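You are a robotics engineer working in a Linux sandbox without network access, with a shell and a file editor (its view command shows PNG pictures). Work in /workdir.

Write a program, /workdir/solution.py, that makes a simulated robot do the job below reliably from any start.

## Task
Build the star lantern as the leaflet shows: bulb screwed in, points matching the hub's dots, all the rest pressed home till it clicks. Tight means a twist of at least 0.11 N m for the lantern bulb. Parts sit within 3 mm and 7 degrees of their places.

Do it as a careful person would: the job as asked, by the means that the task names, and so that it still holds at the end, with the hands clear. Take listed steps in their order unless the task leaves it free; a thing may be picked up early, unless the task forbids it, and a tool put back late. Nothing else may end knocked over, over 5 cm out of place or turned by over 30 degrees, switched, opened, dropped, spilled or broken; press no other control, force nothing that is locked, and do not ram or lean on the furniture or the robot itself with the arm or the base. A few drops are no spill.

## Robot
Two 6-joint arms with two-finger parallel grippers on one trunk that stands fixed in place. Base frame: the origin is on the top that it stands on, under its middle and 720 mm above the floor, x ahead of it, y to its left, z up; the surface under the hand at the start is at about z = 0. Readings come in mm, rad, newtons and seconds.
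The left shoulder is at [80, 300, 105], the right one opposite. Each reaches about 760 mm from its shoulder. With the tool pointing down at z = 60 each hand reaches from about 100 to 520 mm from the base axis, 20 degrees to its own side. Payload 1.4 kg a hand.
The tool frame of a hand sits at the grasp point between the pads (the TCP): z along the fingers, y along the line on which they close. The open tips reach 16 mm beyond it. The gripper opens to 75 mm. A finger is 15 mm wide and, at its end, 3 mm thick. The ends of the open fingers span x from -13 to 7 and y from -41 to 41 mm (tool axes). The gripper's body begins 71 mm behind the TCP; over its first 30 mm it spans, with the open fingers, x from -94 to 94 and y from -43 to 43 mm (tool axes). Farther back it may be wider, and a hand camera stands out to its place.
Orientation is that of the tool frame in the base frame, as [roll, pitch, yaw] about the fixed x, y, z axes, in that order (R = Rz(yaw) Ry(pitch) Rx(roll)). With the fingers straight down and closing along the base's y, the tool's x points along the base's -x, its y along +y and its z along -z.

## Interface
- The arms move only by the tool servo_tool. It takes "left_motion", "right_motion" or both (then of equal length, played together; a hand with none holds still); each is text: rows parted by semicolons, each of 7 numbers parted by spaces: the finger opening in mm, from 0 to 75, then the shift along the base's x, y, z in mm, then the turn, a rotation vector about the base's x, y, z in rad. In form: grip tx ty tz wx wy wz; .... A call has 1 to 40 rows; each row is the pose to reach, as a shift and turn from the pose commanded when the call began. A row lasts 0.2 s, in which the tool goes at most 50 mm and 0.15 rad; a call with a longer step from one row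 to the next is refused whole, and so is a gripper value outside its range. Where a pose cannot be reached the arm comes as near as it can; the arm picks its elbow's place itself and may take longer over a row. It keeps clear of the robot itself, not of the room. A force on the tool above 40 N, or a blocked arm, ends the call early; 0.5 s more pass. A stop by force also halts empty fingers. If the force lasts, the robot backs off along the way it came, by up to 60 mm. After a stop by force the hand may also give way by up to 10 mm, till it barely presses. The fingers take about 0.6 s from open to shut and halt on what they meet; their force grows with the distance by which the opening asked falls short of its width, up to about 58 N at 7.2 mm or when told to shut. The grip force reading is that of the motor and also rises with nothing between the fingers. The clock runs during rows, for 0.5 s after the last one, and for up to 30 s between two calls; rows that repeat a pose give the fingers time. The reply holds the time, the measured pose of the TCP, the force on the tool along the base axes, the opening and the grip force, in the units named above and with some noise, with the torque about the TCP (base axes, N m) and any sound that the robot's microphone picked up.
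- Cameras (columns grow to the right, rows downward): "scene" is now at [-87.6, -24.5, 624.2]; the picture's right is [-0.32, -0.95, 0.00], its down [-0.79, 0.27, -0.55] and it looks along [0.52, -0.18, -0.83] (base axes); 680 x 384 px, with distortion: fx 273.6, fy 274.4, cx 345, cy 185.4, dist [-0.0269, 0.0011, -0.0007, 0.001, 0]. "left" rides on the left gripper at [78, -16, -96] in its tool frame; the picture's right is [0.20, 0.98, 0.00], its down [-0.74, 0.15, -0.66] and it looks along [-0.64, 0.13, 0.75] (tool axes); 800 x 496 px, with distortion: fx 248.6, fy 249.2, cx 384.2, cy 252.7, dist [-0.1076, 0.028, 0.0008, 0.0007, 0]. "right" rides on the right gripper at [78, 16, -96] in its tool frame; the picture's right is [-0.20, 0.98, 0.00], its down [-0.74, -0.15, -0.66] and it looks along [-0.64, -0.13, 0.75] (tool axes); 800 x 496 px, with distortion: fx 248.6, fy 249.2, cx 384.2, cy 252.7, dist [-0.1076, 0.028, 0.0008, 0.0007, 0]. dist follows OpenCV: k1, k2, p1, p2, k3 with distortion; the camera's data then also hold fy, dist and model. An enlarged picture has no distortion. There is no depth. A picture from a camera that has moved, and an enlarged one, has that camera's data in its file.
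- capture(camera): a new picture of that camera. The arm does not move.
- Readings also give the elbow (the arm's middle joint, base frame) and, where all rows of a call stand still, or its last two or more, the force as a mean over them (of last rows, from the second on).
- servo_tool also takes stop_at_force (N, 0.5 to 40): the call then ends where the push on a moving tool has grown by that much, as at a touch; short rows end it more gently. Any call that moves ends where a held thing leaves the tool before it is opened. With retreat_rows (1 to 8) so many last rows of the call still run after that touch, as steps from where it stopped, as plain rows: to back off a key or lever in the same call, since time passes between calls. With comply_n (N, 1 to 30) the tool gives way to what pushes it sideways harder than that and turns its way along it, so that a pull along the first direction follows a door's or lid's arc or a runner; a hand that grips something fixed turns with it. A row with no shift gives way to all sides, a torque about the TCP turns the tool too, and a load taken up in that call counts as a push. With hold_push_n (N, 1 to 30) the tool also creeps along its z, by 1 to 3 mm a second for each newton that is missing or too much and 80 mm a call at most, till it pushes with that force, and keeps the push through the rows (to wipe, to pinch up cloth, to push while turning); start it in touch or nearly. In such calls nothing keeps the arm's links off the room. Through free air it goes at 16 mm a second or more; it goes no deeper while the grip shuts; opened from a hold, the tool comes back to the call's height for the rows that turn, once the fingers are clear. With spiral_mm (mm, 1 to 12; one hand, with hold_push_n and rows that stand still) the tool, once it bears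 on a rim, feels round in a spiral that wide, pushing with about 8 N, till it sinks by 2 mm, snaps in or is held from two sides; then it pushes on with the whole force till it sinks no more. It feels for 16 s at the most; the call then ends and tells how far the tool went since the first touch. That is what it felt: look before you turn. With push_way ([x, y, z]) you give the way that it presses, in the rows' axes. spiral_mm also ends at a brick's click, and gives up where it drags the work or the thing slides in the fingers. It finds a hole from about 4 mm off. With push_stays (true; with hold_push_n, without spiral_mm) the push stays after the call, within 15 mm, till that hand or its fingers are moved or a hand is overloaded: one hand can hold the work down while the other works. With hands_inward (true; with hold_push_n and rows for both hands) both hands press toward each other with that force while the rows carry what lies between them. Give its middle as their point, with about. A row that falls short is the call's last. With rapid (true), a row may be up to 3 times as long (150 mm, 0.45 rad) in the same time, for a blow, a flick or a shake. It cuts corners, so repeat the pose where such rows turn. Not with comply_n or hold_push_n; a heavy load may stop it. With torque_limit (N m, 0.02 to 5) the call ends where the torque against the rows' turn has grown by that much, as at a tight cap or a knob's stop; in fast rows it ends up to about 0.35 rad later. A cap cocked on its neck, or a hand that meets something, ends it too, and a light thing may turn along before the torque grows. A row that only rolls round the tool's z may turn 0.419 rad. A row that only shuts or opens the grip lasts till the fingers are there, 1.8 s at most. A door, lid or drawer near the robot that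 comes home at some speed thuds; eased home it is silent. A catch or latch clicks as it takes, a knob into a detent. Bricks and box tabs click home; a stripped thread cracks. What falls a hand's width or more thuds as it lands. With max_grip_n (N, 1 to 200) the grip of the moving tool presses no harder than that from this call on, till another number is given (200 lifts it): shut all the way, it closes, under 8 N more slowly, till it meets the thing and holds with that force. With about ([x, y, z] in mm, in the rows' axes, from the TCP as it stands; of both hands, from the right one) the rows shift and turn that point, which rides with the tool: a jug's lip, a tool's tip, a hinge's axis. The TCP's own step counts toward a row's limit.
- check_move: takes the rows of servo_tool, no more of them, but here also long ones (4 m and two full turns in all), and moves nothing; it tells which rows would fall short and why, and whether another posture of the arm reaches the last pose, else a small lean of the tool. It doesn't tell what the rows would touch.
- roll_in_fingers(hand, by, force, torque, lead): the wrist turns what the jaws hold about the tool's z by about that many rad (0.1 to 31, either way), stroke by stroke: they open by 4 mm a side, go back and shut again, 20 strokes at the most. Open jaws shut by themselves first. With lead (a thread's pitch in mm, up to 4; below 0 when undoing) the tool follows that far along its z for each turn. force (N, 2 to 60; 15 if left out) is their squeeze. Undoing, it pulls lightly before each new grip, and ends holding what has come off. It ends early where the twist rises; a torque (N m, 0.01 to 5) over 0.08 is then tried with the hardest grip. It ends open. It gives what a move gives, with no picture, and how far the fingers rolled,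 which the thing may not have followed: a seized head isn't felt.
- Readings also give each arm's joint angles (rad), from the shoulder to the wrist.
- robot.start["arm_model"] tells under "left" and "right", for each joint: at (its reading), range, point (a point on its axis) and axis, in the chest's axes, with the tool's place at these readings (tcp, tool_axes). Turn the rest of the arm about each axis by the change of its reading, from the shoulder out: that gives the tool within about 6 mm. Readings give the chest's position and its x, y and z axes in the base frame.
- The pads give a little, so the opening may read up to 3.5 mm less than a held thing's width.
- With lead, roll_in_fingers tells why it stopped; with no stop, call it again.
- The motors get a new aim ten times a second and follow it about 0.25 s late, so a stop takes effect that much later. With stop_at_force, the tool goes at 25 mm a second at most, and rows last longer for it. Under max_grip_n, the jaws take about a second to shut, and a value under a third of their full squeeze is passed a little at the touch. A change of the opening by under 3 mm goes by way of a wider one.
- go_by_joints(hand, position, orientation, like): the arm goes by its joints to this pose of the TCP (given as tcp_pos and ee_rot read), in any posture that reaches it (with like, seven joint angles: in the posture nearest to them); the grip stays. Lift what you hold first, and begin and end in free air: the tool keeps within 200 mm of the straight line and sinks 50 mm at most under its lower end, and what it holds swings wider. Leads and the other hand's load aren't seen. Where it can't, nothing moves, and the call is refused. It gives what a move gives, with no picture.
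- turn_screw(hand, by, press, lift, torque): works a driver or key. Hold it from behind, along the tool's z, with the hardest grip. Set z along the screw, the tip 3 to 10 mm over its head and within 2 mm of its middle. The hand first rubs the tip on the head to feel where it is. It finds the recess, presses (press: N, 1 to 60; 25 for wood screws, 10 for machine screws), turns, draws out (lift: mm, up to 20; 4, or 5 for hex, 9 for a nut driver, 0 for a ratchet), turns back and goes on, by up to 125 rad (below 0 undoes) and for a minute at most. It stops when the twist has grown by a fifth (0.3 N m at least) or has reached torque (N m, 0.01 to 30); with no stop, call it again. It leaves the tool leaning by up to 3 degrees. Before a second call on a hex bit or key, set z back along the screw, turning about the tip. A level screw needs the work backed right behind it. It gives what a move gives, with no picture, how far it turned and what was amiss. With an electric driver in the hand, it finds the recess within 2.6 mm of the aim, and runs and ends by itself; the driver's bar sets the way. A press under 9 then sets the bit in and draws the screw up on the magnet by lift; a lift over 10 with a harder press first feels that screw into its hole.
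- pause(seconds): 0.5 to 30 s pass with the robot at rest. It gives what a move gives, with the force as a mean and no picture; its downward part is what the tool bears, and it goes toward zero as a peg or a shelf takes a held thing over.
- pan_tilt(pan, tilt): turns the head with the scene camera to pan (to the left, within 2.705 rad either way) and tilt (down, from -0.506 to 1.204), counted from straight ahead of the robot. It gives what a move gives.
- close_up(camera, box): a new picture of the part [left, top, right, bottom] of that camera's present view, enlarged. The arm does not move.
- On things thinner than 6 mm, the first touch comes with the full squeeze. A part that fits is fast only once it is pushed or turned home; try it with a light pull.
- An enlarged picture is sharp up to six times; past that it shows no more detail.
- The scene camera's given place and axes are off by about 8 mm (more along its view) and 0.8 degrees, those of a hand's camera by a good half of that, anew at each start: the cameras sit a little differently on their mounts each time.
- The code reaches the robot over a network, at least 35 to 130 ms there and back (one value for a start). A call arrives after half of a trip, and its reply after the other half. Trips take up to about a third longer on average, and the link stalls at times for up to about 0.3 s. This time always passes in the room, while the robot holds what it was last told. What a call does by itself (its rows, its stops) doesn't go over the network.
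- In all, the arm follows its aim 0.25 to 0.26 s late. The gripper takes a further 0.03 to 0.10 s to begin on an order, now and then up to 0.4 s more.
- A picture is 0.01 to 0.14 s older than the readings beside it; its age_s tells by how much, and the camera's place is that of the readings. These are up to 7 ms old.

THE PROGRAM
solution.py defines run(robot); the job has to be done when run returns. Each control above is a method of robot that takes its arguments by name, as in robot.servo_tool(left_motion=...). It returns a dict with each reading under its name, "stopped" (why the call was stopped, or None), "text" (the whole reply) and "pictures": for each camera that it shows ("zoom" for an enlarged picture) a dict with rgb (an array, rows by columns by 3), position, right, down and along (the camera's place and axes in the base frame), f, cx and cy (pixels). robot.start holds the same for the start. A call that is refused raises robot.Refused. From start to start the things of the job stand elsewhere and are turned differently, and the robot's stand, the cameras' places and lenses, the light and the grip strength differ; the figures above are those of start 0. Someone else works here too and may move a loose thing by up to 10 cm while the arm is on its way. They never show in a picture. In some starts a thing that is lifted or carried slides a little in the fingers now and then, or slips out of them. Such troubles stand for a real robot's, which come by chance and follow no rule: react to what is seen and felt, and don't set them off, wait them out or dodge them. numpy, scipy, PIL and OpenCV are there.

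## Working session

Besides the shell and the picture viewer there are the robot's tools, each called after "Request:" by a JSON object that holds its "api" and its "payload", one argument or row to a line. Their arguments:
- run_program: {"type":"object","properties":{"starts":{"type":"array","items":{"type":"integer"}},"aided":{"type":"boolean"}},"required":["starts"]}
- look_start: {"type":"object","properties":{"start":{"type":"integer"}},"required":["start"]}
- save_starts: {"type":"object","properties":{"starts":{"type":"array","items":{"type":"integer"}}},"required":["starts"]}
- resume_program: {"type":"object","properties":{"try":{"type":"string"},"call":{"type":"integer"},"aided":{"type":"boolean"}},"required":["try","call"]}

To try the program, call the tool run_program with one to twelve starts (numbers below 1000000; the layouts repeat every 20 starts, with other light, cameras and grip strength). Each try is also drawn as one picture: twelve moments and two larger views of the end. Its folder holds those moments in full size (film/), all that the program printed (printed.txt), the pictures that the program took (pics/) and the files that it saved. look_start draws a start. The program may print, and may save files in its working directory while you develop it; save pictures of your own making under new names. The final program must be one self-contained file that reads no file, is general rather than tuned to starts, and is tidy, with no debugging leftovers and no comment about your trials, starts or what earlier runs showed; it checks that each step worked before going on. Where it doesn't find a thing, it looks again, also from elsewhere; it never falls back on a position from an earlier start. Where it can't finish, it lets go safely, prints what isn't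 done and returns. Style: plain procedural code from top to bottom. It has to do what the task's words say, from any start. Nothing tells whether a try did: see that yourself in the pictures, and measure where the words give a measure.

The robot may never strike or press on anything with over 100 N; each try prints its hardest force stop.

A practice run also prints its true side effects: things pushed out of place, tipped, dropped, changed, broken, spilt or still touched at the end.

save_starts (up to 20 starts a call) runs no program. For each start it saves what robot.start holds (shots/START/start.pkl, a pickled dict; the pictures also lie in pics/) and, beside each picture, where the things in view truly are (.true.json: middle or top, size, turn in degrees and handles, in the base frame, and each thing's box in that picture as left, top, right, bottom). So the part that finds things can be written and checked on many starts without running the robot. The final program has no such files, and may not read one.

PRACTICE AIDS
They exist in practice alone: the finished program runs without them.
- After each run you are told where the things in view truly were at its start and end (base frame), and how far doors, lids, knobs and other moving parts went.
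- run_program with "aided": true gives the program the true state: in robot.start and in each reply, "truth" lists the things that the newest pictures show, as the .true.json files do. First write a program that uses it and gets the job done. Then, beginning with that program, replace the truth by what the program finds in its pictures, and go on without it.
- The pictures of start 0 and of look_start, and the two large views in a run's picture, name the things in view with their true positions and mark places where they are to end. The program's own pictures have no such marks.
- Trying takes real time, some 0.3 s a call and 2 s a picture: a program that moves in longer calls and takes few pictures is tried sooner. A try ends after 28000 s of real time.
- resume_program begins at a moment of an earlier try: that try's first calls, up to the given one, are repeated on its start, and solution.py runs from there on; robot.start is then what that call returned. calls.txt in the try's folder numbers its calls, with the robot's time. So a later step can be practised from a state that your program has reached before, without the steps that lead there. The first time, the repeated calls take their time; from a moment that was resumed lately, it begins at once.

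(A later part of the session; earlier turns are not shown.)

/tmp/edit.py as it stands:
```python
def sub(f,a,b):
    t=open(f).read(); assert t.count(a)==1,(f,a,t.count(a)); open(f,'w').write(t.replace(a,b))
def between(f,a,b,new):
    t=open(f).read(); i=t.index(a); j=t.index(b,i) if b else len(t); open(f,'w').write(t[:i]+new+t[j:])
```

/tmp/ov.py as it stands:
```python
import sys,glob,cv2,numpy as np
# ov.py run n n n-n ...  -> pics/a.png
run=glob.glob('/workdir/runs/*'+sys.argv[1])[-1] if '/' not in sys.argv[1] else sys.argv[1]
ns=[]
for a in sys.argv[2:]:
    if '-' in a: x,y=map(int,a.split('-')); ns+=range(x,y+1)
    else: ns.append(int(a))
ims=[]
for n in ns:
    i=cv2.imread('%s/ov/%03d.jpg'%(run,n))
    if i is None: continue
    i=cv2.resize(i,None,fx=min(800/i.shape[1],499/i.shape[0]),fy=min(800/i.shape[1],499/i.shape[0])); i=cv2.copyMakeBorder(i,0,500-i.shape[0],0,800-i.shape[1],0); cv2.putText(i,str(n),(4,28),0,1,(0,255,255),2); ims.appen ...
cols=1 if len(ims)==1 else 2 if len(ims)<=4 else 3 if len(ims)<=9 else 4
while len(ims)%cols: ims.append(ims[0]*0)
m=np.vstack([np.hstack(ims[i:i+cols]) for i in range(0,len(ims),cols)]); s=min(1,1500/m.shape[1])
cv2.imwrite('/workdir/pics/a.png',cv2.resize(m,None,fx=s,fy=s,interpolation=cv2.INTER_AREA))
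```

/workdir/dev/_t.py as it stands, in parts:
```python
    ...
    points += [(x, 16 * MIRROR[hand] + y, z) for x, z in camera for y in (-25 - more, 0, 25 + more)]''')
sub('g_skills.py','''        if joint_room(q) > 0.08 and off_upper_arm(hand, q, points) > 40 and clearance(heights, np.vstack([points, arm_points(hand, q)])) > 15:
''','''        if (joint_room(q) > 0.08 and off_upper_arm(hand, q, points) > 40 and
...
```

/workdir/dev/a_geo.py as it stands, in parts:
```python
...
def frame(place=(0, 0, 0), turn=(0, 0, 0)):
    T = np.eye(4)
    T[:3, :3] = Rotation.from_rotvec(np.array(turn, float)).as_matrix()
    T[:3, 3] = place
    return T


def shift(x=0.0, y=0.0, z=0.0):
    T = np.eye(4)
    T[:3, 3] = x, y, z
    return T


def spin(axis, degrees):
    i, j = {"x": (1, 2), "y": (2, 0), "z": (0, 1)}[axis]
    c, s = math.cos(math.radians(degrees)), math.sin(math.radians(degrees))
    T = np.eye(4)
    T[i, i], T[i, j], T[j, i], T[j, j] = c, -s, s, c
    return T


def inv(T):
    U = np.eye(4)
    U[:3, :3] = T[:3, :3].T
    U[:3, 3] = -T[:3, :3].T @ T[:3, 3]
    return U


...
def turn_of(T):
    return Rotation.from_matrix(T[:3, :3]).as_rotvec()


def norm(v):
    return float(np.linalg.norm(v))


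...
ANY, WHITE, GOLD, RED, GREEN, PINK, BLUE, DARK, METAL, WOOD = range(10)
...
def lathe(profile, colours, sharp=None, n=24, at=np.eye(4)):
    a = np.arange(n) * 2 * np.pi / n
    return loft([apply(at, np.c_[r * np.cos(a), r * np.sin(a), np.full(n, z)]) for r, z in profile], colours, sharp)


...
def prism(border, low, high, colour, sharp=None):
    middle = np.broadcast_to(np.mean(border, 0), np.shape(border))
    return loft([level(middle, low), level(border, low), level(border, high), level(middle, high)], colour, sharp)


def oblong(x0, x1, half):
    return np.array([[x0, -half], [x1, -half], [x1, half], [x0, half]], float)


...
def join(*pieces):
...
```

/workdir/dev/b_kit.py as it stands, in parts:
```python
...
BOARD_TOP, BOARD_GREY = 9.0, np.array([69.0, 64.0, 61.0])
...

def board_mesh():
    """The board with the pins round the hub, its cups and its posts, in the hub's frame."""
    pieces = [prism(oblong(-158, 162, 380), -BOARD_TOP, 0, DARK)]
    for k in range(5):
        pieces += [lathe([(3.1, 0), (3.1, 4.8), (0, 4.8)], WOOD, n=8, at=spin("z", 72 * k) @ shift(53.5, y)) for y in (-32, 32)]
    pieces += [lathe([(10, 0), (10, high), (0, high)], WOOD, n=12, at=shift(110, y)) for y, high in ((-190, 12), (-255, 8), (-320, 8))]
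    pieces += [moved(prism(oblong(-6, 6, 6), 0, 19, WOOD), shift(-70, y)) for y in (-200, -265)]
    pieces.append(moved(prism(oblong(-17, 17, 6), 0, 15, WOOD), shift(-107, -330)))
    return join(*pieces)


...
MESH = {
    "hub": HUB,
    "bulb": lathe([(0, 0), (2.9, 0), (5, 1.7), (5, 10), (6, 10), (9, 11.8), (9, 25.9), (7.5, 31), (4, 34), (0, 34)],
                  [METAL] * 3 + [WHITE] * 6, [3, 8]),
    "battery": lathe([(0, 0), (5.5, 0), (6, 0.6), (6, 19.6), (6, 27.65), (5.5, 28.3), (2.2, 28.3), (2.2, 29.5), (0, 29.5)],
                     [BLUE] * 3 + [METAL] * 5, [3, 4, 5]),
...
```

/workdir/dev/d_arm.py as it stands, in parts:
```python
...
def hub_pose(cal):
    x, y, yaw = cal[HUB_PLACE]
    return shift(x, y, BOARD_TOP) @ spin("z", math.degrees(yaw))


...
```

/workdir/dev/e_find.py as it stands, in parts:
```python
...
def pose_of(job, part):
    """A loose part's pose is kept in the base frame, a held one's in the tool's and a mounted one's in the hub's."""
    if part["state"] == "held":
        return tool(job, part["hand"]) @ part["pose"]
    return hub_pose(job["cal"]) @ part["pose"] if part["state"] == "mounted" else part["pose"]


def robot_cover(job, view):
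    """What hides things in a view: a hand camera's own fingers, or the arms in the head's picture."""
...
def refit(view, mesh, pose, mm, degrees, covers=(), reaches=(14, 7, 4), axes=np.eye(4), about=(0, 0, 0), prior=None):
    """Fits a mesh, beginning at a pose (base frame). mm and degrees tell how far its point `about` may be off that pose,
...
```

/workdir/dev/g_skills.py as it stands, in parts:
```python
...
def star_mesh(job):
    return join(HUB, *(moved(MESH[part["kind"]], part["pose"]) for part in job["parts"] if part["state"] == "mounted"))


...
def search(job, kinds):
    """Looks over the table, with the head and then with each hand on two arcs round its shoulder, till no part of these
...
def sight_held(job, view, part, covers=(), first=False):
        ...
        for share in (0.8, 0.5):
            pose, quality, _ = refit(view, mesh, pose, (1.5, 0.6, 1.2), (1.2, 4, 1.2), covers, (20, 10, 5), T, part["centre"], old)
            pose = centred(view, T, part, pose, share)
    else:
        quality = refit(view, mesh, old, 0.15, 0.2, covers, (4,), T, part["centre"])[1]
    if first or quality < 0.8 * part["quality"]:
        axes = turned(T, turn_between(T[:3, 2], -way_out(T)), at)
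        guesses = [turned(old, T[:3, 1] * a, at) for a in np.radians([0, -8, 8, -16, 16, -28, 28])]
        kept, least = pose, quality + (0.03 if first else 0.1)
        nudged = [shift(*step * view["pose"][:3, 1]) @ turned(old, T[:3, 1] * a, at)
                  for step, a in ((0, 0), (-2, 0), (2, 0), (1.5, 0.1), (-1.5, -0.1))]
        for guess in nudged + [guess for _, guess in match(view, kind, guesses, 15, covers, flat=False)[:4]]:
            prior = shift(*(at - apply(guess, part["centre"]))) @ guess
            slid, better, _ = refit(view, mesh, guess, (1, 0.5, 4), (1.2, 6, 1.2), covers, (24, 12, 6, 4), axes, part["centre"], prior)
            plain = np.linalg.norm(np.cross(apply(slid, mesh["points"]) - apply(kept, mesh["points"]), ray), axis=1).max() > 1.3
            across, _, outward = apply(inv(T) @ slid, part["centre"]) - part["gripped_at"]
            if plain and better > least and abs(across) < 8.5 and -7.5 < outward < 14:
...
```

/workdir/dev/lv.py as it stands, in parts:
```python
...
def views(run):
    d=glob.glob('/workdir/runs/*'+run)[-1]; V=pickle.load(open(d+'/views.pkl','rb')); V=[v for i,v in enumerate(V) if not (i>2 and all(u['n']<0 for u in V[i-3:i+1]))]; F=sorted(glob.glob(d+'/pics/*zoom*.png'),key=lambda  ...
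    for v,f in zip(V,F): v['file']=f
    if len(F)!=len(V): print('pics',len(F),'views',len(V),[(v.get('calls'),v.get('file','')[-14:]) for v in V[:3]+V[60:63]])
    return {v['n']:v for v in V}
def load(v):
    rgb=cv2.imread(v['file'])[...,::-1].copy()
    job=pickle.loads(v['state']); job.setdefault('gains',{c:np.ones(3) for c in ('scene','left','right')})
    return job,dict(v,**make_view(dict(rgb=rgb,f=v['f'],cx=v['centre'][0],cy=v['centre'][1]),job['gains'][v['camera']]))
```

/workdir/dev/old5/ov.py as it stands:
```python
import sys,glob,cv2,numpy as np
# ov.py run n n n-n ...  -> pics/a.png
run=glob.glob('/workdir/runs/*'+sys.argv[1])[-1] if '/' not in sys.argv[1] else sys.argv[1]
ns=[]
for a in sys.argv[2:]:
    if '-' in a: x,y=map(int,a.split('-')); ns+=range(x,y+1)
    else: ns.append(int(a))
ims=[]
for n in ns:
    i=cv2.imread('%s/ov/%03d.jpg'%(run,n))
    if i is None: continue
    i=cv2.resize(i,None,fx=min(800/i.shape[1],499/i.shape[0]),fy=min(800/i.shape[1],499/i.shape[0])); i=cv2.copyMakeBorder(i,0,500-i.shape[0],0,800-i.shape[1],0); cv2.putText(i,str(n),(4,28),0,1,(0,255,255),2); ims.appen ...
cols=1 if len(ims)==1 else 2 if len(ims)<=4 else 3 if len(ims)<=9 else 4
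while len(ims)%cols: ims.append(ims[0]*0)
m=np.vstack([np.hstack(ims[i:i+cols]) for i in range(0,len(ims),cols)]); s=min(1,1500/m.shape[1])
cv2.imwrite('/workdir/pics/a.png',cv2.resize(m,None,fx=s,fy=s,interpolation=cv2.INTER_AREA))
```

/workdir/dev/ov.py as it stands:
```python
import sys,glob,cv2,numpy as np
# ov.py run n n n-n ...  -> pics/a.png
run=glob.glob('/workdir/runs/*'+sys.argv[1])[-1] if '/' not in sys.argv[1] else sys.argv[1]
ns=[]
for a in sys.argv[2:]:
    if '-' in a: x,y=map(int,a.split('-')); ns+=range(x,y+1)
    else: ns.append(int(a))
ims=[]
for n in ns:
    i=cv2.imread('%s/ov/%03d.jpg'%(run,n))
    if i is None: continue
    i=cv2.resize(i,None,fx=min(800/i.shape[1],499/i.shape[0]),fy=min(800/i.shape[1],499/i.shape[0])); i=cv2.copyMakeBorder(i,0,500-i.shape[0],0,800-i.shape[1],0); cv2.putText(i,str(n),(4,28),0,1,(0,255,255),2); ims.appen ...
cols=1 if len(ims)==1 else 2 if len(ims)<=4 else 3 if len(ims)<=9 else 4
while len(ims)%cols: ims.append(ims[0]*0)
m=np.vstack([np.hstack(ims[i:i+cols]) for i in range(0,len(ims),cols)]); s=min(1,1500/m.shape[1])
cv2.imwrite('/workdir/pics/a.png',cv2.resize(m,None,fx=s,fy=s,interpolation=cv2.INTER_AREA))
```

```bash
cd /workdir/dev; sed -n 129,277p ../runs/037_start371/log.txt | grep -v "guess\|moved, off" | cut -c1-150
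```

```text
[177 251s p66] CHECKPOINT battery real 572
[177 251s p66] PLAN battery right (12, 0, 0, 15) 0 3.9 True [ 377. -121.   14.] [0. 0. 1.]
[179 253s p67] seen from above battery (array([ 1.7,  2.4, -0. ]), array([-0.6,  0.1, -0. ]), 0, np.float64(0.8), np.float64(0.7))
[183 256s p68] approach 16 quality 0.86 off [-2.6  2.1 -0.1]
[185 258s p69] approach 0 quality 0.85 off [-0.8 -0.4 -0.5]
[186 259s p69] gripped battery 10.9 25.9
[188 261s p70] held battery 0.84 [ 1.1  0.  -2.7] [ 0.2  0.3 -0.3]
[191 269s p71] held battery 0.77 [-0.  0.  0.] [ 0. -0. -0.]
[191 269s p71] star 0.63 [ 1.   0.1 -0.7] [-0.3 -0.1 -1. ]
[191 269s p71] CHECKPOINT hover battery real 610
[193 270s p72] held battery 0.38 [-0. -0.  0.] [ 0.  0. -0.]
[193 270s p72] star 0.61 [-0.4 -0.5 -0.5] [-0.1  0.1 -0. ]
[197 274s p73] held battery 0.42 [-0. -0.  0.] [-0.  0. -0.]
[197 274s p73] star 0.60 [-0.1 -0.8 -1. ] [-0.1  0.1 -0. ]
[197 274s p73]   >> battery touch [-2.2 -0.9  1.5] [11.8  2.8 -0. ] [ 0.23 -0.97  0.01] 12
[199 279s p74] held battery 0.40 [ 1.5 -0.1  0.2] [-0.5 32.  -0.1]
[199 279s p74] star 0.57 [-0.4  0.2 -1. ] [-0.6  0.1  1.1]
[199 279s p74]   >> battery felt in [  6.5 -11.5   2.2] [33.3 -1.4  0. ]
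[201 282s p74] REST 5.0 [ 491. -183.   10.] [ 0. -0.  1.] True
[203 290s p74] late [ 0.009  0.003 -0.042  0.011  0.022 -0.003]
[205 291s p75] held battery 0.83 [-1.6  0.1  0.9] [  0.2 -33.   -0. ]
[212 300s p76] PLAN battery right (12, 0, 0, -30) 0 8.0 True [ 377. -121.   14.] [0. 0. 1.]
[214 302s p77] seen from above battery (array([ 0.7, -0.9,  0. ]), array([-0. , -0.1,  0. ]), 0, np.float64(2.0), np.float64(2.0))
[217 305s p78] approach 14 quality 0.81 off [-1.2  0.8 -0.3]
[219 306s p79] approach 0 quality 0.74 off [-1.1 -0.1  0.8]
[220 308s p79] gripped battery 11.0 26.7
[222 310s p80] held battery 0.79 [-1.5  0.  -1.4] [0.1 0.2 0.5]
[224 312s p81] held battery 0.82 [-0. -0.  0.] [0. 0. 0.]
[224 312s p81] star 0.64 [-2.5 -4.1  4.4] [-2.9  1.1 -2.1]
[224 312s p81] CHECKPOINT hover battery real 711
[226 313s p82] held battery 0.84 [ 0. -0.  0.] [-0. -0. -0.]
[226 313s p82] star 0.66 [ 0.1 -2.2 -0.5] [-0.8  0.2 -0.5]
[230 317s p83] held battery 0.79 [ 0. -0.  0.] [ 0.  0. -0.]
[230 317s p83] star 0.61 [ 0.9 -2.4 -1.1] [ 1.6 -0.8 -0.4]
[230 317s p83]   >> battery touch [-3.7 -0.8  0.5] [-1.9 13.1 -0.3] [ 1.   -0.05 -0.02] 12
[232 322s p84] held battery 0.79 [ 0. -0.  0.] [-0.  0. -0.]
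[232 322s p84] star 0.60 [ 7.6 -2.5 -1.8] [ 0.2 -1.7  0.3]
[232 322s p84]   >> battery felt in [-0.1  1.  -2.3] [ 1.4 -0.2  0. ]
[234 326s p85] held battery 0.79 [-0. -0.  0.] [ 0.  0. -0.]
[234 326s p85] star 0.61 [ 7.2 -2.7 -1.4] [ 0.3 -2.  -0.2]
[234 326s p85]   >> battery wiggled [-0.1  0.9 -3.2] [ 0.   0.3 -0. ]
[235 328s p85]   >> battery press 3 clicks 0 [-0.4  0.9 -7.7] [ 0.1  0.2 -0. ]
[236 328s p85] TEXT None heard: snap [0.3, 0.1, -0.2] [0.9, -0.7, 8.9]
[236 329s p85]   >> battery press 7 clicks 1 [ -0.5   0.1 -10.1] [-0.2  0.2 -0. ]
[241 334s p86] star 0.63 [ 7.6 -4.2 -0.8] [ 0.3 -2.  -0.5]
[241 334s p86] RESULT battery 0.71 0.33 [0.  0.5 1. ] [ 0.3 -0.2  0. ]
[241 334s p86] STEP battery True 83s
[241 334s p86] CHECKPOINT battery real 784
[241 334s p86] PLAN battery right (12, 0, 0, 0) 0 1.5 True [378. -84.  14.] [0. 0. 1.]
[243 336s p87] seen from above battery (array([1.4, 2.1, 0. ]), array([-0.5,  0. , -0. ]), 0, np.float64(0.1), np.float64(0.0))
[245 338s p88] approach 16 quality 0.88 off [-2.2 -0.3 -0.2]
[247 339s p89] approach 0 quality 0.88 off [-2.2  0.4 -0.6]
[248 341s p89] gripped battery 11.0 26.4
[250 342s p90] held battery 0.91 [-0.9 -0.  -3.4] [ 0.5 -0.2 -0.2]
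[252 344s p91] held battery 0.81 [-0.  0. -0.] [ 0. -0.  0.]
[252 344s p91] star 0.63 [ 6.8 -5.5  3.8] [-1.8 -1.1 -2.6]
[252 344s p91] CHECKPOINT hover battery real 810
[254 346s p92] held battery 0.79 [-0.  0. -0.] [ 0. -0.  0.]
[254 346s p92] star 0.58 [-0.5 -0.4 -1. ] [-0.6 -0.  -0. ]
[258 350s p93] held battery 0.74 [-0.  0. -0.] [-0.  0.  0.]
[258 350s p93] star 0.56 [-0.3  0.  -1.3] [-0.5  0.   0. ]
[258 350s p93]   >> battery touch [-2.3 -0.1 -0.1] [-8.7 -8.2  0.2] [-0.67  0.74 -0.04] 12
[260 354s p94] held battery 0.69 [-0.  0. -0.] [ 0. -0. -0.]
[260 354s p94] star 0.49 [-3.7  2.1 -1.4] [-0.3  0.4 -2.5]
[260 354s p94]   >> battery felt in [ 0.1  0.1 -2.5] [ 0.4 -0.1  0. ]
[262 359s p95] held battery 0.79 [-0.  0.  0.] [-0. -0.  0.]
[262 359s p95] star 0.52 [-2.3  1.  -2. ] [-0.7  0.6 -4.5]
[262 359s p95]   >> battery wiggled [ 0.2  0.1 -3.5] [ 0.1 -0.5  0. ]
[263 361s p95]   >> battery press 3 clicks 0 [ 1.   0.1 -5. ] [ 0.3 -0.4  0. ]
[264 361s p95] TEXT None heard: snap [0.5, -0.6, -0.3] [2.3, 1.3, 10.3]
[264 362s p95]   >> battery press 7 clicks 1 [ 0.8  0.4 -9.7] [ 0.1 -0.1  0. ]
[269 367s p96] star 0.59 [-2.1  0.1 -0.6] [-0.5  0.4 -4.6]
[269 367s p96] RESULT battery 0.69 0.24 [0.2 0.1 1.5] [ 0.3 -0.2  0. ]
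[269 367s p96] STEP battery True 33s
[269 367s p96] CHECKPOINT red point real 888
[269 367s p96] PLAN red point left (54, 0, 180, 0) 0 7.0 False [355.  46.   9.] [0. 0. 1.]
[272 375s p97] seen from above red point (array([-2.8, -4.7,  0.1]), array([ 0.2,  0. , -0.2]), 0, np.float64(0.4), np.float64(0.5))
[275 378s p98] approach 24 quality 0.85 off [ 0.9 -0.3 -0.1]
[277 380s p99] approach 0 quality 0.89 off [ 0.3 -0.4  1.5]
[278 381s p99] gripped red point 53.2 26.5
[280 383s p100] held red point 0.85 [-1.4 -0.1 -1. ] [ 0.5  0.2 -0.1]
[282 386s p101] held red point 0.67 [ 0. -0. -0.] [ 0. -0. -0.]
[289 394s p102] PLAN red point right (54, 0, 0, 0) 0 1.4 True [ 428. -103.    9.] [0. 0. 1.]
[293 405s p103] seen from above red point (array([1.1, 2.2, 0.3]), array([ 0.6, -0.3,  0.5]), 0, np.float64(0.1), np.float64(0.3))
[297 408s p103] SWAY
[299 409s p103] SWAY
[301 411s p103] SWAY
[303 412s p103] SWAY
[304 414s p104] approach 24 quality 0.68 off [ 0.1  2.1 -0.8]
[306 416s p105] approach 0 quality 0.70 off [0.9 1.6 0.3]
[307 417s p105] gripped red point 53.1 30.9
[309 419s p106] held red point 0.65 [ 0.7 -0.1 -4.1] [ 0.1  0.6 -0.3]
[310 424s p106] late [ 0.002  0.033 -0.034  0.027 -0.004 -0.001]
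[312 425s p107] held red point 0.64 [-0. -0. -0.] [ 0. -0.  0.]
[312 425s p107] star 0.61 [  3.3 -10.6   4.2] [-1.7 -0.7 -7.3]
[312 425s p107] CHECKPOINT hover red point real 1008
[314 427s p108] held red point 0.70 [ 0. -0. -0.] [-0. -0.  0.]
[314 427s p108] star 0.59 [-1.4  1.5 -0.2] [-0.3  0.3  0.3]
[318 431s p109] held red point 0.68 [ 0. -0. -0.] [0. 0. 0.]
[318 431s p109] star 0.55 [-0.9 -0.  -1.6] [-0.8  1.3 -0.2]
[318 431s p109]   >> red point touch [2.5 0.6 0.8] [ -1.  -11.9   0.2] [ 0.99 -0.14  0.02] 11
[320 439s p110] held red point 0.67 [ 0.  0. -0.] [ 0.  0. -0.]
[320 439s p110] star 0.59 [-0.6 -1.2 -1.1] [-0.2 -0.  -0.4]
[320 439s p110]   >> red point felt in [ 0.6 -0.3 -7.4] [-1.   0.3 -0.2]
[321 440s p110]   >> red point press 4 clicks 0 [ 1.2 -0.8 -7.6] [-0.6 -0.4 -0.1]
[325 444s p111] star 0.69 [-0.8 -2.4 -0.5] [-0.4 -0.2 -0.5]
[325 444s p111] RESULT red point 0.77 0.75 [ 0.3 -0.4  0.1] [-0.9  3.5 -0.1]
[325 444s p111] STEP red point True 77s
```

```bash
cd /workdir/dev; python3 ov.py 037_start371 95 96 107-111 116 117
```

```text
(no output)
```

View /workdir/pics/a.png

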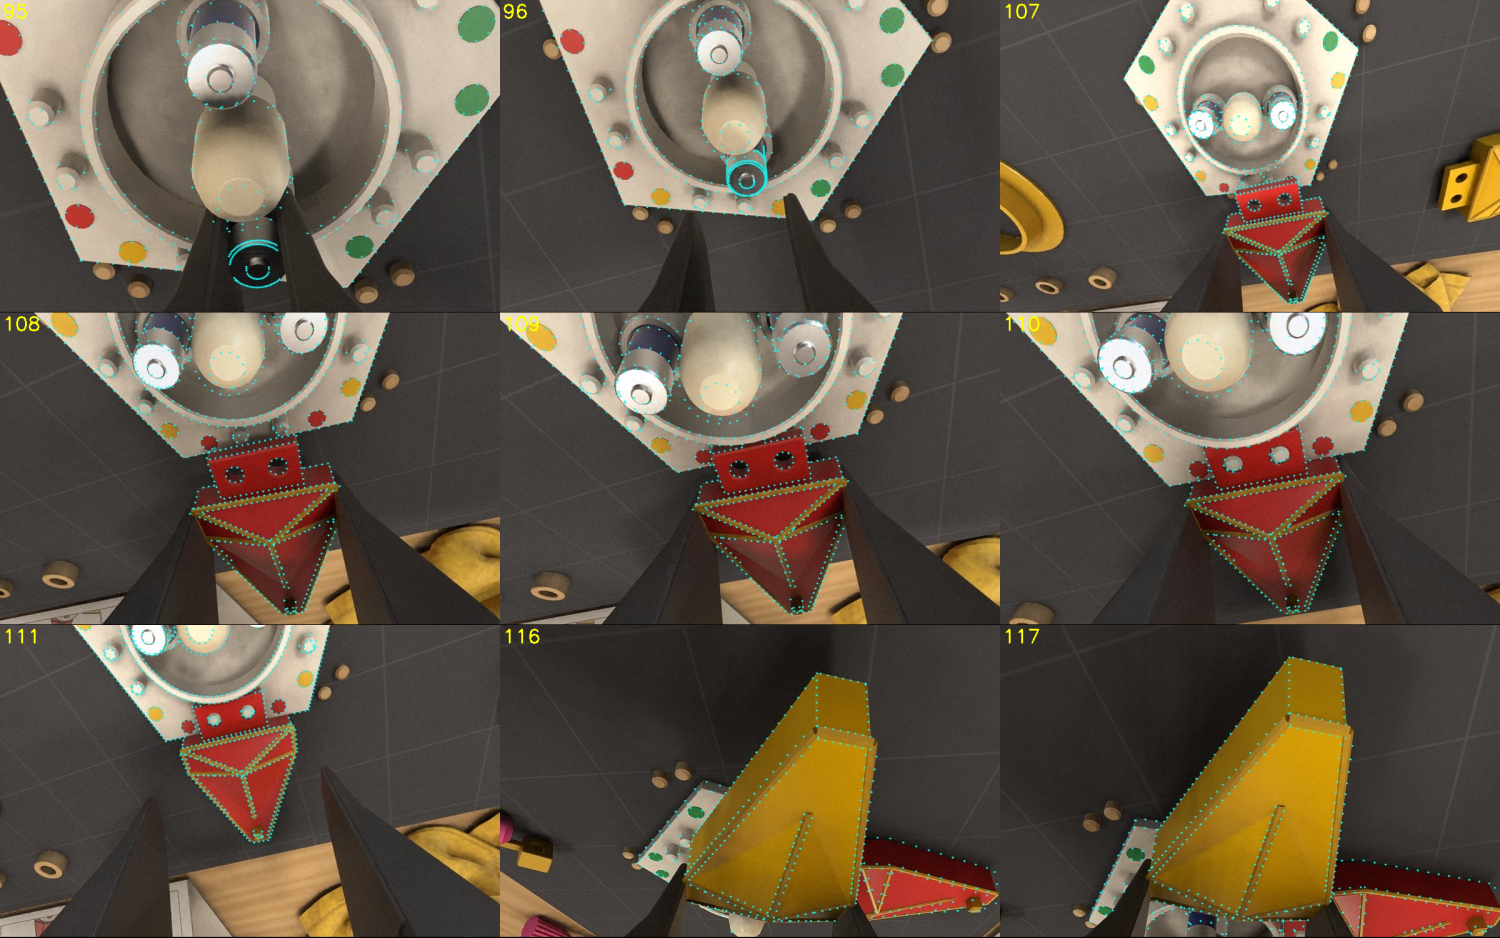

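```bash
cd /workdir/dev; python3 ov.py 037_start371 70-76 81 82
```

```text
(no output)
```

View /workdir/pics/a.png

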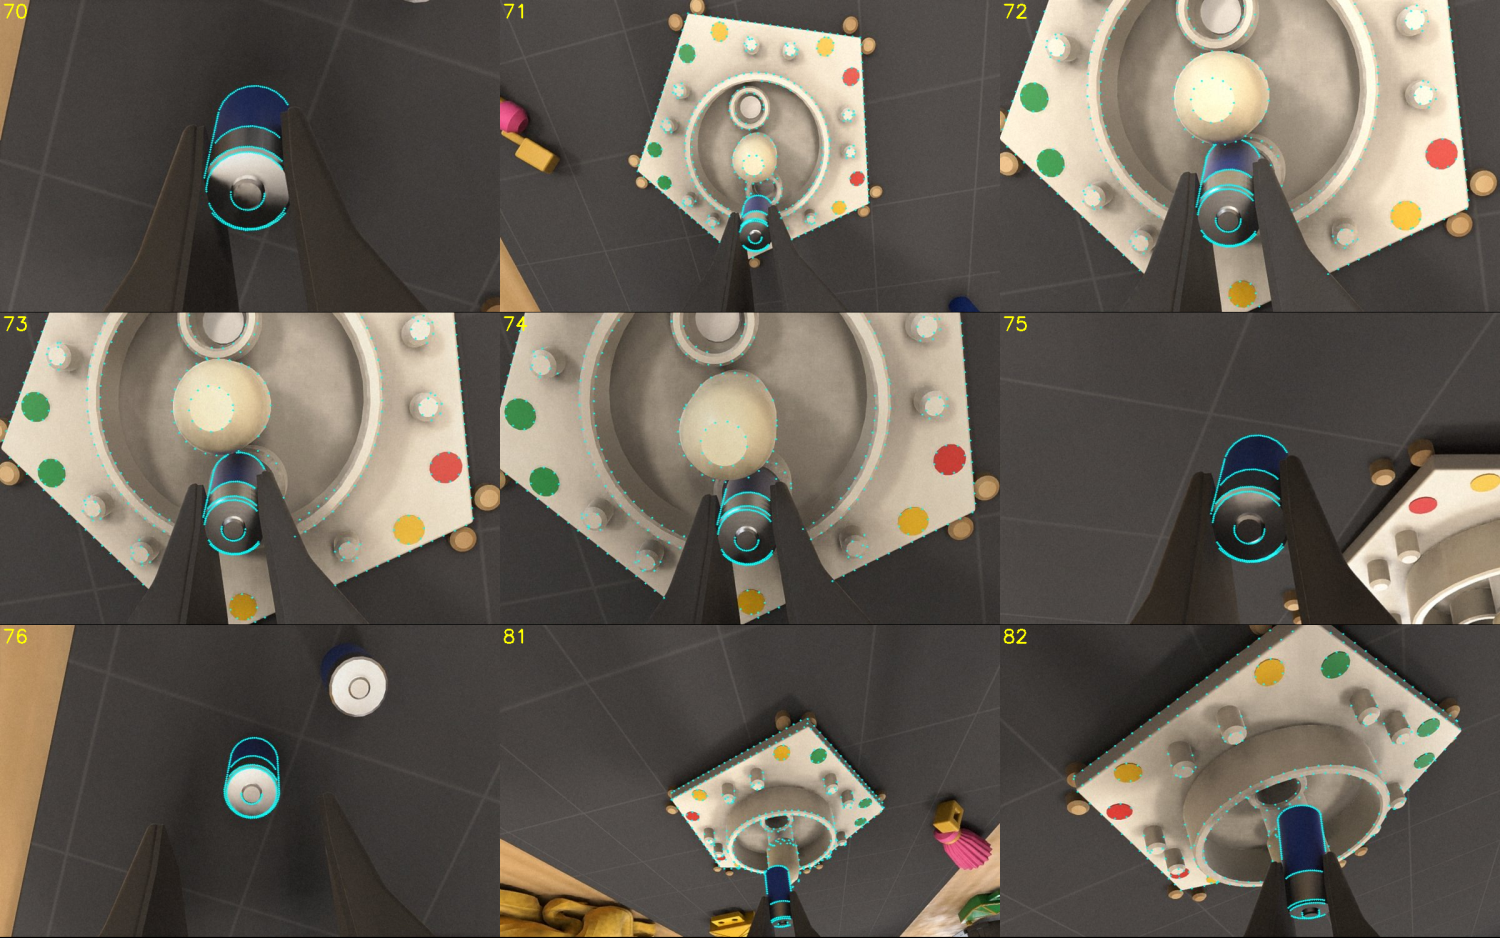

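```bash
cd /workdir/dev; ./r <<'EOF'
import glob,re,numpy as np
rows=[];hov=[]
for f in sorted(glob.glob('/workdir/runs/03[0-7]_*/log.txt')):
    L=open(f).read().splitlines(); first=None; isfirst=False; prev=None
    for i,l in enumerate(L):
        if 'gripped' in l: isfirst=True
        m=re.search(r'p(\d+)\] held (.*?) (\d\.\d\d) \[(.*?)\] \[(.*?)\]',l)
        if m:
            q=float(m[3]); d=np.array(m[4].split(),float); t=np.array(m[5].split(),float)
            if isfirst: first=q; isfirst=False
            elif first and (np.abs(t).max()>7 or np.abs(d).max()>3):
                rows.append((q/first,f.split('/')[3],m[1],m[2],first,prev,q,d,t))
            prev=q
        if 'CHECKPOINT hover' in l:
            for k in (1,2):
                m=re.search(r'star (\d\.\d\d) \[(.*?)\] \[(.*?)\]',L[i-k])
                if m: hov.append((f.split('/')[3],l.split('hover ')[1].split(' real')[0],float(m[1]),np.array(m[2].split(),float),np.array(m[3].split(),float)))
rows.sort(key=lambda r:r[0])
print(len(rows))
for r in rows[:22]: print('%.2f'%r[0],*r[1:])
h=[x for x in hov if '371' not in x[0]]
lat=np.array([np.linalg.norm(x[3][:2]) for x in h]); yaw=np.array([abs(x[4][2]) for x in h]); z=np.array([x[3][2] for x in h]); tilt=np.array([np.linalg.norm(x[4][:2]) for x in h])
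print(len(h)); 
for n,v in (('lat',lat),('yaw',yaw),('z',z),('tilt',tilt)): print(n,np.percentile(v,[50,90,99,99.7,100]).round(1))
for x in h:
    if np.linalg.norm(x[3][:2])>6 or abs(x[4][2])>3 or np.linalg.norm(x[4][:2])>2.2: print(x)
EOF
```

```text
21
0.39 036_start341 66 battery 0.85 0.3 0.33 [-0.2 -0.2  3.3] [-0.9 24.4 -0.2]
0.48 037_start371 74 battery 0.84 0.42 0.4 [ 1.5 -0.1  0.2] [-0.5 32.  -0.1]
0.54 034_start318 75 battery 0.81 0.3 0.44 [1.  0.  0.5] [ 0.2 13.6 -0.1]
0.77 030_start114 225 loop 0.56 0.47 0.43 [2.3 0.7 9. ] [ 0.1 26.9 -0.4]
0.78 037_start353 105 yellow point 0.55 0.55 0.43 [ 4.4 -0.2  8.5] [ 2.2 13.   4.2]
0.84 030_start114 223 loop 0.56 0.69 0.47 [-6.2  0.5 -2.1] [ 0.7  3.2 -0.6]
0.85 036_start341 67 battery 0.85 0.33 0.72 [ 1.2  0.2 -2.7] [  0.4 -24.7  -0. ]
0.90 037_start384 143 ring 0.61 0.61 0.55 [-1.   0.   4.1] [-0.1 -1.2  0.1]
0.91 037_start353 108 yellow point 0.55 0.43 0.5 [-1.   0.2 -1.1] [ -1.5 -28.   -3.4]
0.91 034_start318 76 battery 0.81 0.44 0.74 [-0.3 -0.1 -0.5] [  0.8 -10.5  -0.3]
0.94 030_start228 247 tassel 0.5 0.5 0.47 [ 0.4 -0.1  0.5] [-0.1  8.   0.3]
0.95 034_start324 143 ring 0.64 0.64 0.61 [ 0.2 -0.   3.5] [-0.2 -1.   0.1]
0.98 037_start371 311 yellow point 0.53 0.38 0.52 [0.1 0.  0.2] [0.1 7.4 0.2]
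0.99 037_start371 75 battery 0.84 0.4 0.83 [-1.6  0.1  0.9] [  0.2 -33.   -0. ]
1.00 030_start228 193 tassel 0.62 0.58 0.62 [-0.4  0.2 -1.1] [-0.4  9.7  1.5]
1.00 031_start306 119 red point 0.64 0.64 0.64 [ 1.   0.1 16.2] [-0.2 19.4  0.4]
1.03 034_start324 137 ring 0.64 0.57 0.66 [ 1.4 -0.   6. ] [-0.2 -3.2  0.2]
1.05 036_start347 76 red point 0.6 0.6 0.63 [-0.   0.1  2.7] [ 0.9 18.   0.5]
1.16 030_start228 145 green point 0.61 0.61 0.71 [-0.5  0.1  3.5] [  0.5 -11.    0.3]
1.17 031_start305 135 green point 0.54 0.54 0.63 [2.2 0.  9.1] [-0.4 23.6 -0. ]
1.23 030_start114 222 loop 0.56 0.51 0.69 [-12.7  -2.6 -13.2] [ 0.1 16.4 -2. ]
766
lat [1.4 2.6 4.6 5.7 6.6]
yaw [0.2 0.7 1.  1.1 1.1]
z [0.1 1.4 2.3 3.  3.8]
tilt [0.3 0.6 0.9 1.1 1.3]
('034_start314', 'tassel', 0.52, array([-1.8, -6.4, -0.7]), array([-0.3, -0.5,  0.4]))
('037_start359', 'tassel', 0.55, array([-1.2,  5.9,  0.5]), array([ 0. ,  0.1, -0.1]))
```

```bash
cd /workdir/dev; cat lv.py; ./r <<'EOF'
from edit import *
sub('g_skills.py','kept, least = pose, quality + (0.03 if first else 0.1)','kept, least = pose, quality + 0.03 if first else max(quality + 0.1, 0.65 * part["quality"])')
sub('b_kit.py','''def board_mesh():
    """The board with the pins round the hub, its cups and its posts, in the hub's frame."""
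    pieces = [prism(oblong(-158, 162, 380), -BOARD_TOP, 0, DARK)]
    for k in range(5):
        pieces += [lathe([(3.1, 0), (3.1, 4.8), (0, 4.8)], WOOD, n=8, at=spin("z", 72 * k) @ shift(53.5, y)) for y in (-32, 32)]
''','''PINS = join(*(lathe([(3.1, 0), (3.1, 4.8), (0, 4.8)], WOOD, n=12, at=spin("z", 72 * k) @ shift(53.5, y))
              for k in range(5) for y in (-32, 32)))


def board_mesh():
    """The board with the pins round the hub, its cups and its posts, in the hub's frame."""
    pieces = [prism(oblong(-158, 162, 380), -BOARD_TOP, 0, DARK), PINS]
''')
EOF
cat > t_pins.py <<'EOF'
from lv import *
import sys,glob,re
from g2_mount import *
def one(run,n):
    V=[v for v in views(run) if v['n']==n][0]
    job,view=load(V)
    H=hub_pose(job['cal'])
    covers=robot_cover(job,view)+[(MESH[p['kind']],pose_of(job,p)) for p in job['parts'] if p['state']=='held']
    mesh=star_mesh(job)
    guesses=[H@shift(r*math.cos(a),r*math.sin(a)) for r in (0,9,18) for a in np.arange(6 if r else 1)*math.pi/3]
    star,q,_=max((refit(view,mesh,g,(10,10,3),(2,2,8),covers,(24,12,6,4)) for g in guesses),key=lambda f:f[1])
    pins,qp,_=refit(view,PINS,H,(4,4,2),(0.5,0.5,1),covers+[(mesh,star)],(20,10,5,4))
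    o=inv(pins)@star
    print(run,n,'star %.2f pins %.2f'%(q,qp),'pins-H',(pins-H)[:3,3].round(1),np.degrees(turn_of(pins@inv(H))).round(1),'star-pins',o[:3,3].round(1),np.degrees(turn_of(o)).round(1))
for n in (59,71,81,91,107,116): one('037_start371',n)
for r in ('037_start352','037_start353','037_start354','037_start355','037_start356','037_start357','037_start358'):
    L=open('/workdir/runs/%s/log.txt'%r).read().splitlines()
    i=[k for k,l in enumerate(L) if ' turned ' in l][0]
    one(r,int(re.search(r'p(\d+)\]',L[i])[1]))
EOF
python3 t_pins.py
```

```text
import pickle,glob,builtins
for n in 'dbg_fit dbg_reading dbg_view dbg_state_of dbg_checkpoint dbg_skip'.split(): setattr(builtins,n,lambda *a:None)
builtins.dbg_note=lambda *a:print('   ',*a)
from h_main import *
from dbg import draw,sheet
np.set_printoptions(suppress=True,linewidth=200,precision=2)
def views(run):
    d=glob.glob('/workdir/runs/*'+run)[-1]; V=pickle.load(open(d+'/views.pkl','rb')); V=[v for i,v in enumerate(V) if not (i>2 and all(u['n']<0 for u in V[i-3:i+1]))]; F=sorted(glob.glob(d+'/pics/*zoom*.png'),key=lambda f:int(f.split('/')[-1].split('_')[0]))
    for v,f in zip(V,F): v['file']=f
    if len(F)!=len(V): print('pics',len(F),'views',len(V),[(v.get('calls'),v.get('file','')[-14:]) for v in V[:3]+V[60:63]])
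    return {v['n']:v for v in V}
def load(v):
    rgb=cv2.imread(v['file'])[...,::-1].copy()
    job=pickle.loads(v['state']); job.setdefault('gains',{c:np.ones(3) for c in ('scene','left','right')})
    return job,dict(v,**make_view(dict(rgb=rgb,f=v['f'],cx=v['centre'][0],cy=v['centre'][1]),job['gains'][v['camera']]))Traceback (most recent call last):
  File "/workdir/dev/t_pins.py", line 15, in <module>
    for n in (59,71,81,91,107,116): one('037_start371',n)
                                    ~~~^^^^^^^^^^^^^^^^^^
  File "/workdir/dev/t_pins.py", line 5, in one
    V=[v for v in views(run) if v['n']==n][0]
                                ~^^^^^
TypeError: 'int' object is not subscriptable
```

```bash
cd /workdir/dev; sed -i "s/V=\[v for v in views(run) if v\['n'\]==n\]\[0\]/V=views(run)[n]/" t_pins.py; sed -i "s/'dbg_fit dbg_reading/'dbg_held dbg_fit dbg_reading/" lv.py; python3 t_pins.py
```

```text
037_start371 59 star 0.64 pins 0.93 pins-H [-0.7 -0.2 -0.5] [-0.2 -0.   0.2] star-pins [-0.  -0.   1.1] [0.1 0.  0. ]
037_start371 71 star 0.64 pins 0.92 pins-H [ 1.4  0.  -1.8] [ 0.  -0.2 -0.2] star-pins [-0.  0.  1.] [-0.4  0.1 -0.9]
037_start371 81 star 0.69 pins 0.86 pins-H [-0.1  1.  -0.9] [-0.   0.1  0.2] star-pins [-1.8 -6.1  4.7] [-3.7  1.1 -2.5]
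037_start371 91 star 0.65 pins 0.90 pins-H [0.7 2.  0.6] [ 0.1 -0.4  0. ] star-pins [ 5.4 -7.6  3.8] [-2.3 -1.  -2.6]
037_start371 107 star 0.63 pins 0.87 pins-H [ 1.6 -0.3 -0.2] [ 0.1 -0.  -0.1] star-pins [ 2.2 -5.1  3.9] [-2.2 -1.  -7.2]
037_start371 116 star 0.56 pins 0.88 pins-H [-1.2 -0.1 -1.3] [-0.1 -0.1 -0.3] star-pins [ 3.2 -5.5  3.3] [-1.4  0.2 -7.8]
037_start352 53 star 0.64 pins 0.91 pins-H [ 1.  -0.5  0.5] [-0.3 -0.   0.2] star-pins [-0.   0.2  0.9] [ 0.1 -0.  -0.1]
037_start353 57 star 0.66 pins 0.93 pins-H [ 0.9  1.5 -0.8] [-0.  -0.2  0.1] star-pins [-0.2 -0.3  0.9] [ 0.1  0.  -0. ]
037_start354 74 star 0.66 pins 0.92 pins-H [-0.5  1.5 -2.5] [-0.2 -0.1  0.1] star-pins [ 0.3 -0.3  1. ] [ 0.2 -0.1  0. ]
037_start355 51 star 0.65 pins 0.87 pins-H [1.  1.2 0.5] [-0.3 -0.3  0.2] star-pins [ 0.2 -0.1  1. ] [0.1 0.  0. ]
037_start356 51 star 0.64 pins 0.89 pins-H [ 1.1  1.2 -0.1] [-0.1 -0.2  0.2] star-pins [-0.1 -0.4  1. ] [ 0.1  0.  -0.3]
037_start357 65 star 0.62 pins 0.90 pins-H [1.1 0.7 0.6] [-0.2 -0.1  0.2] star-pins [0.5 0.4 1. ] [ 0.1 -0.  -0. ]
037_start358 61 star 0.63 pins 0.89 pins-H [ 1.2  0.3 -0.1] [-0.1 -0.   0.2] star-pins [-0.1  0.1  1. ] [ 0.1 -0.  -0.2]
```

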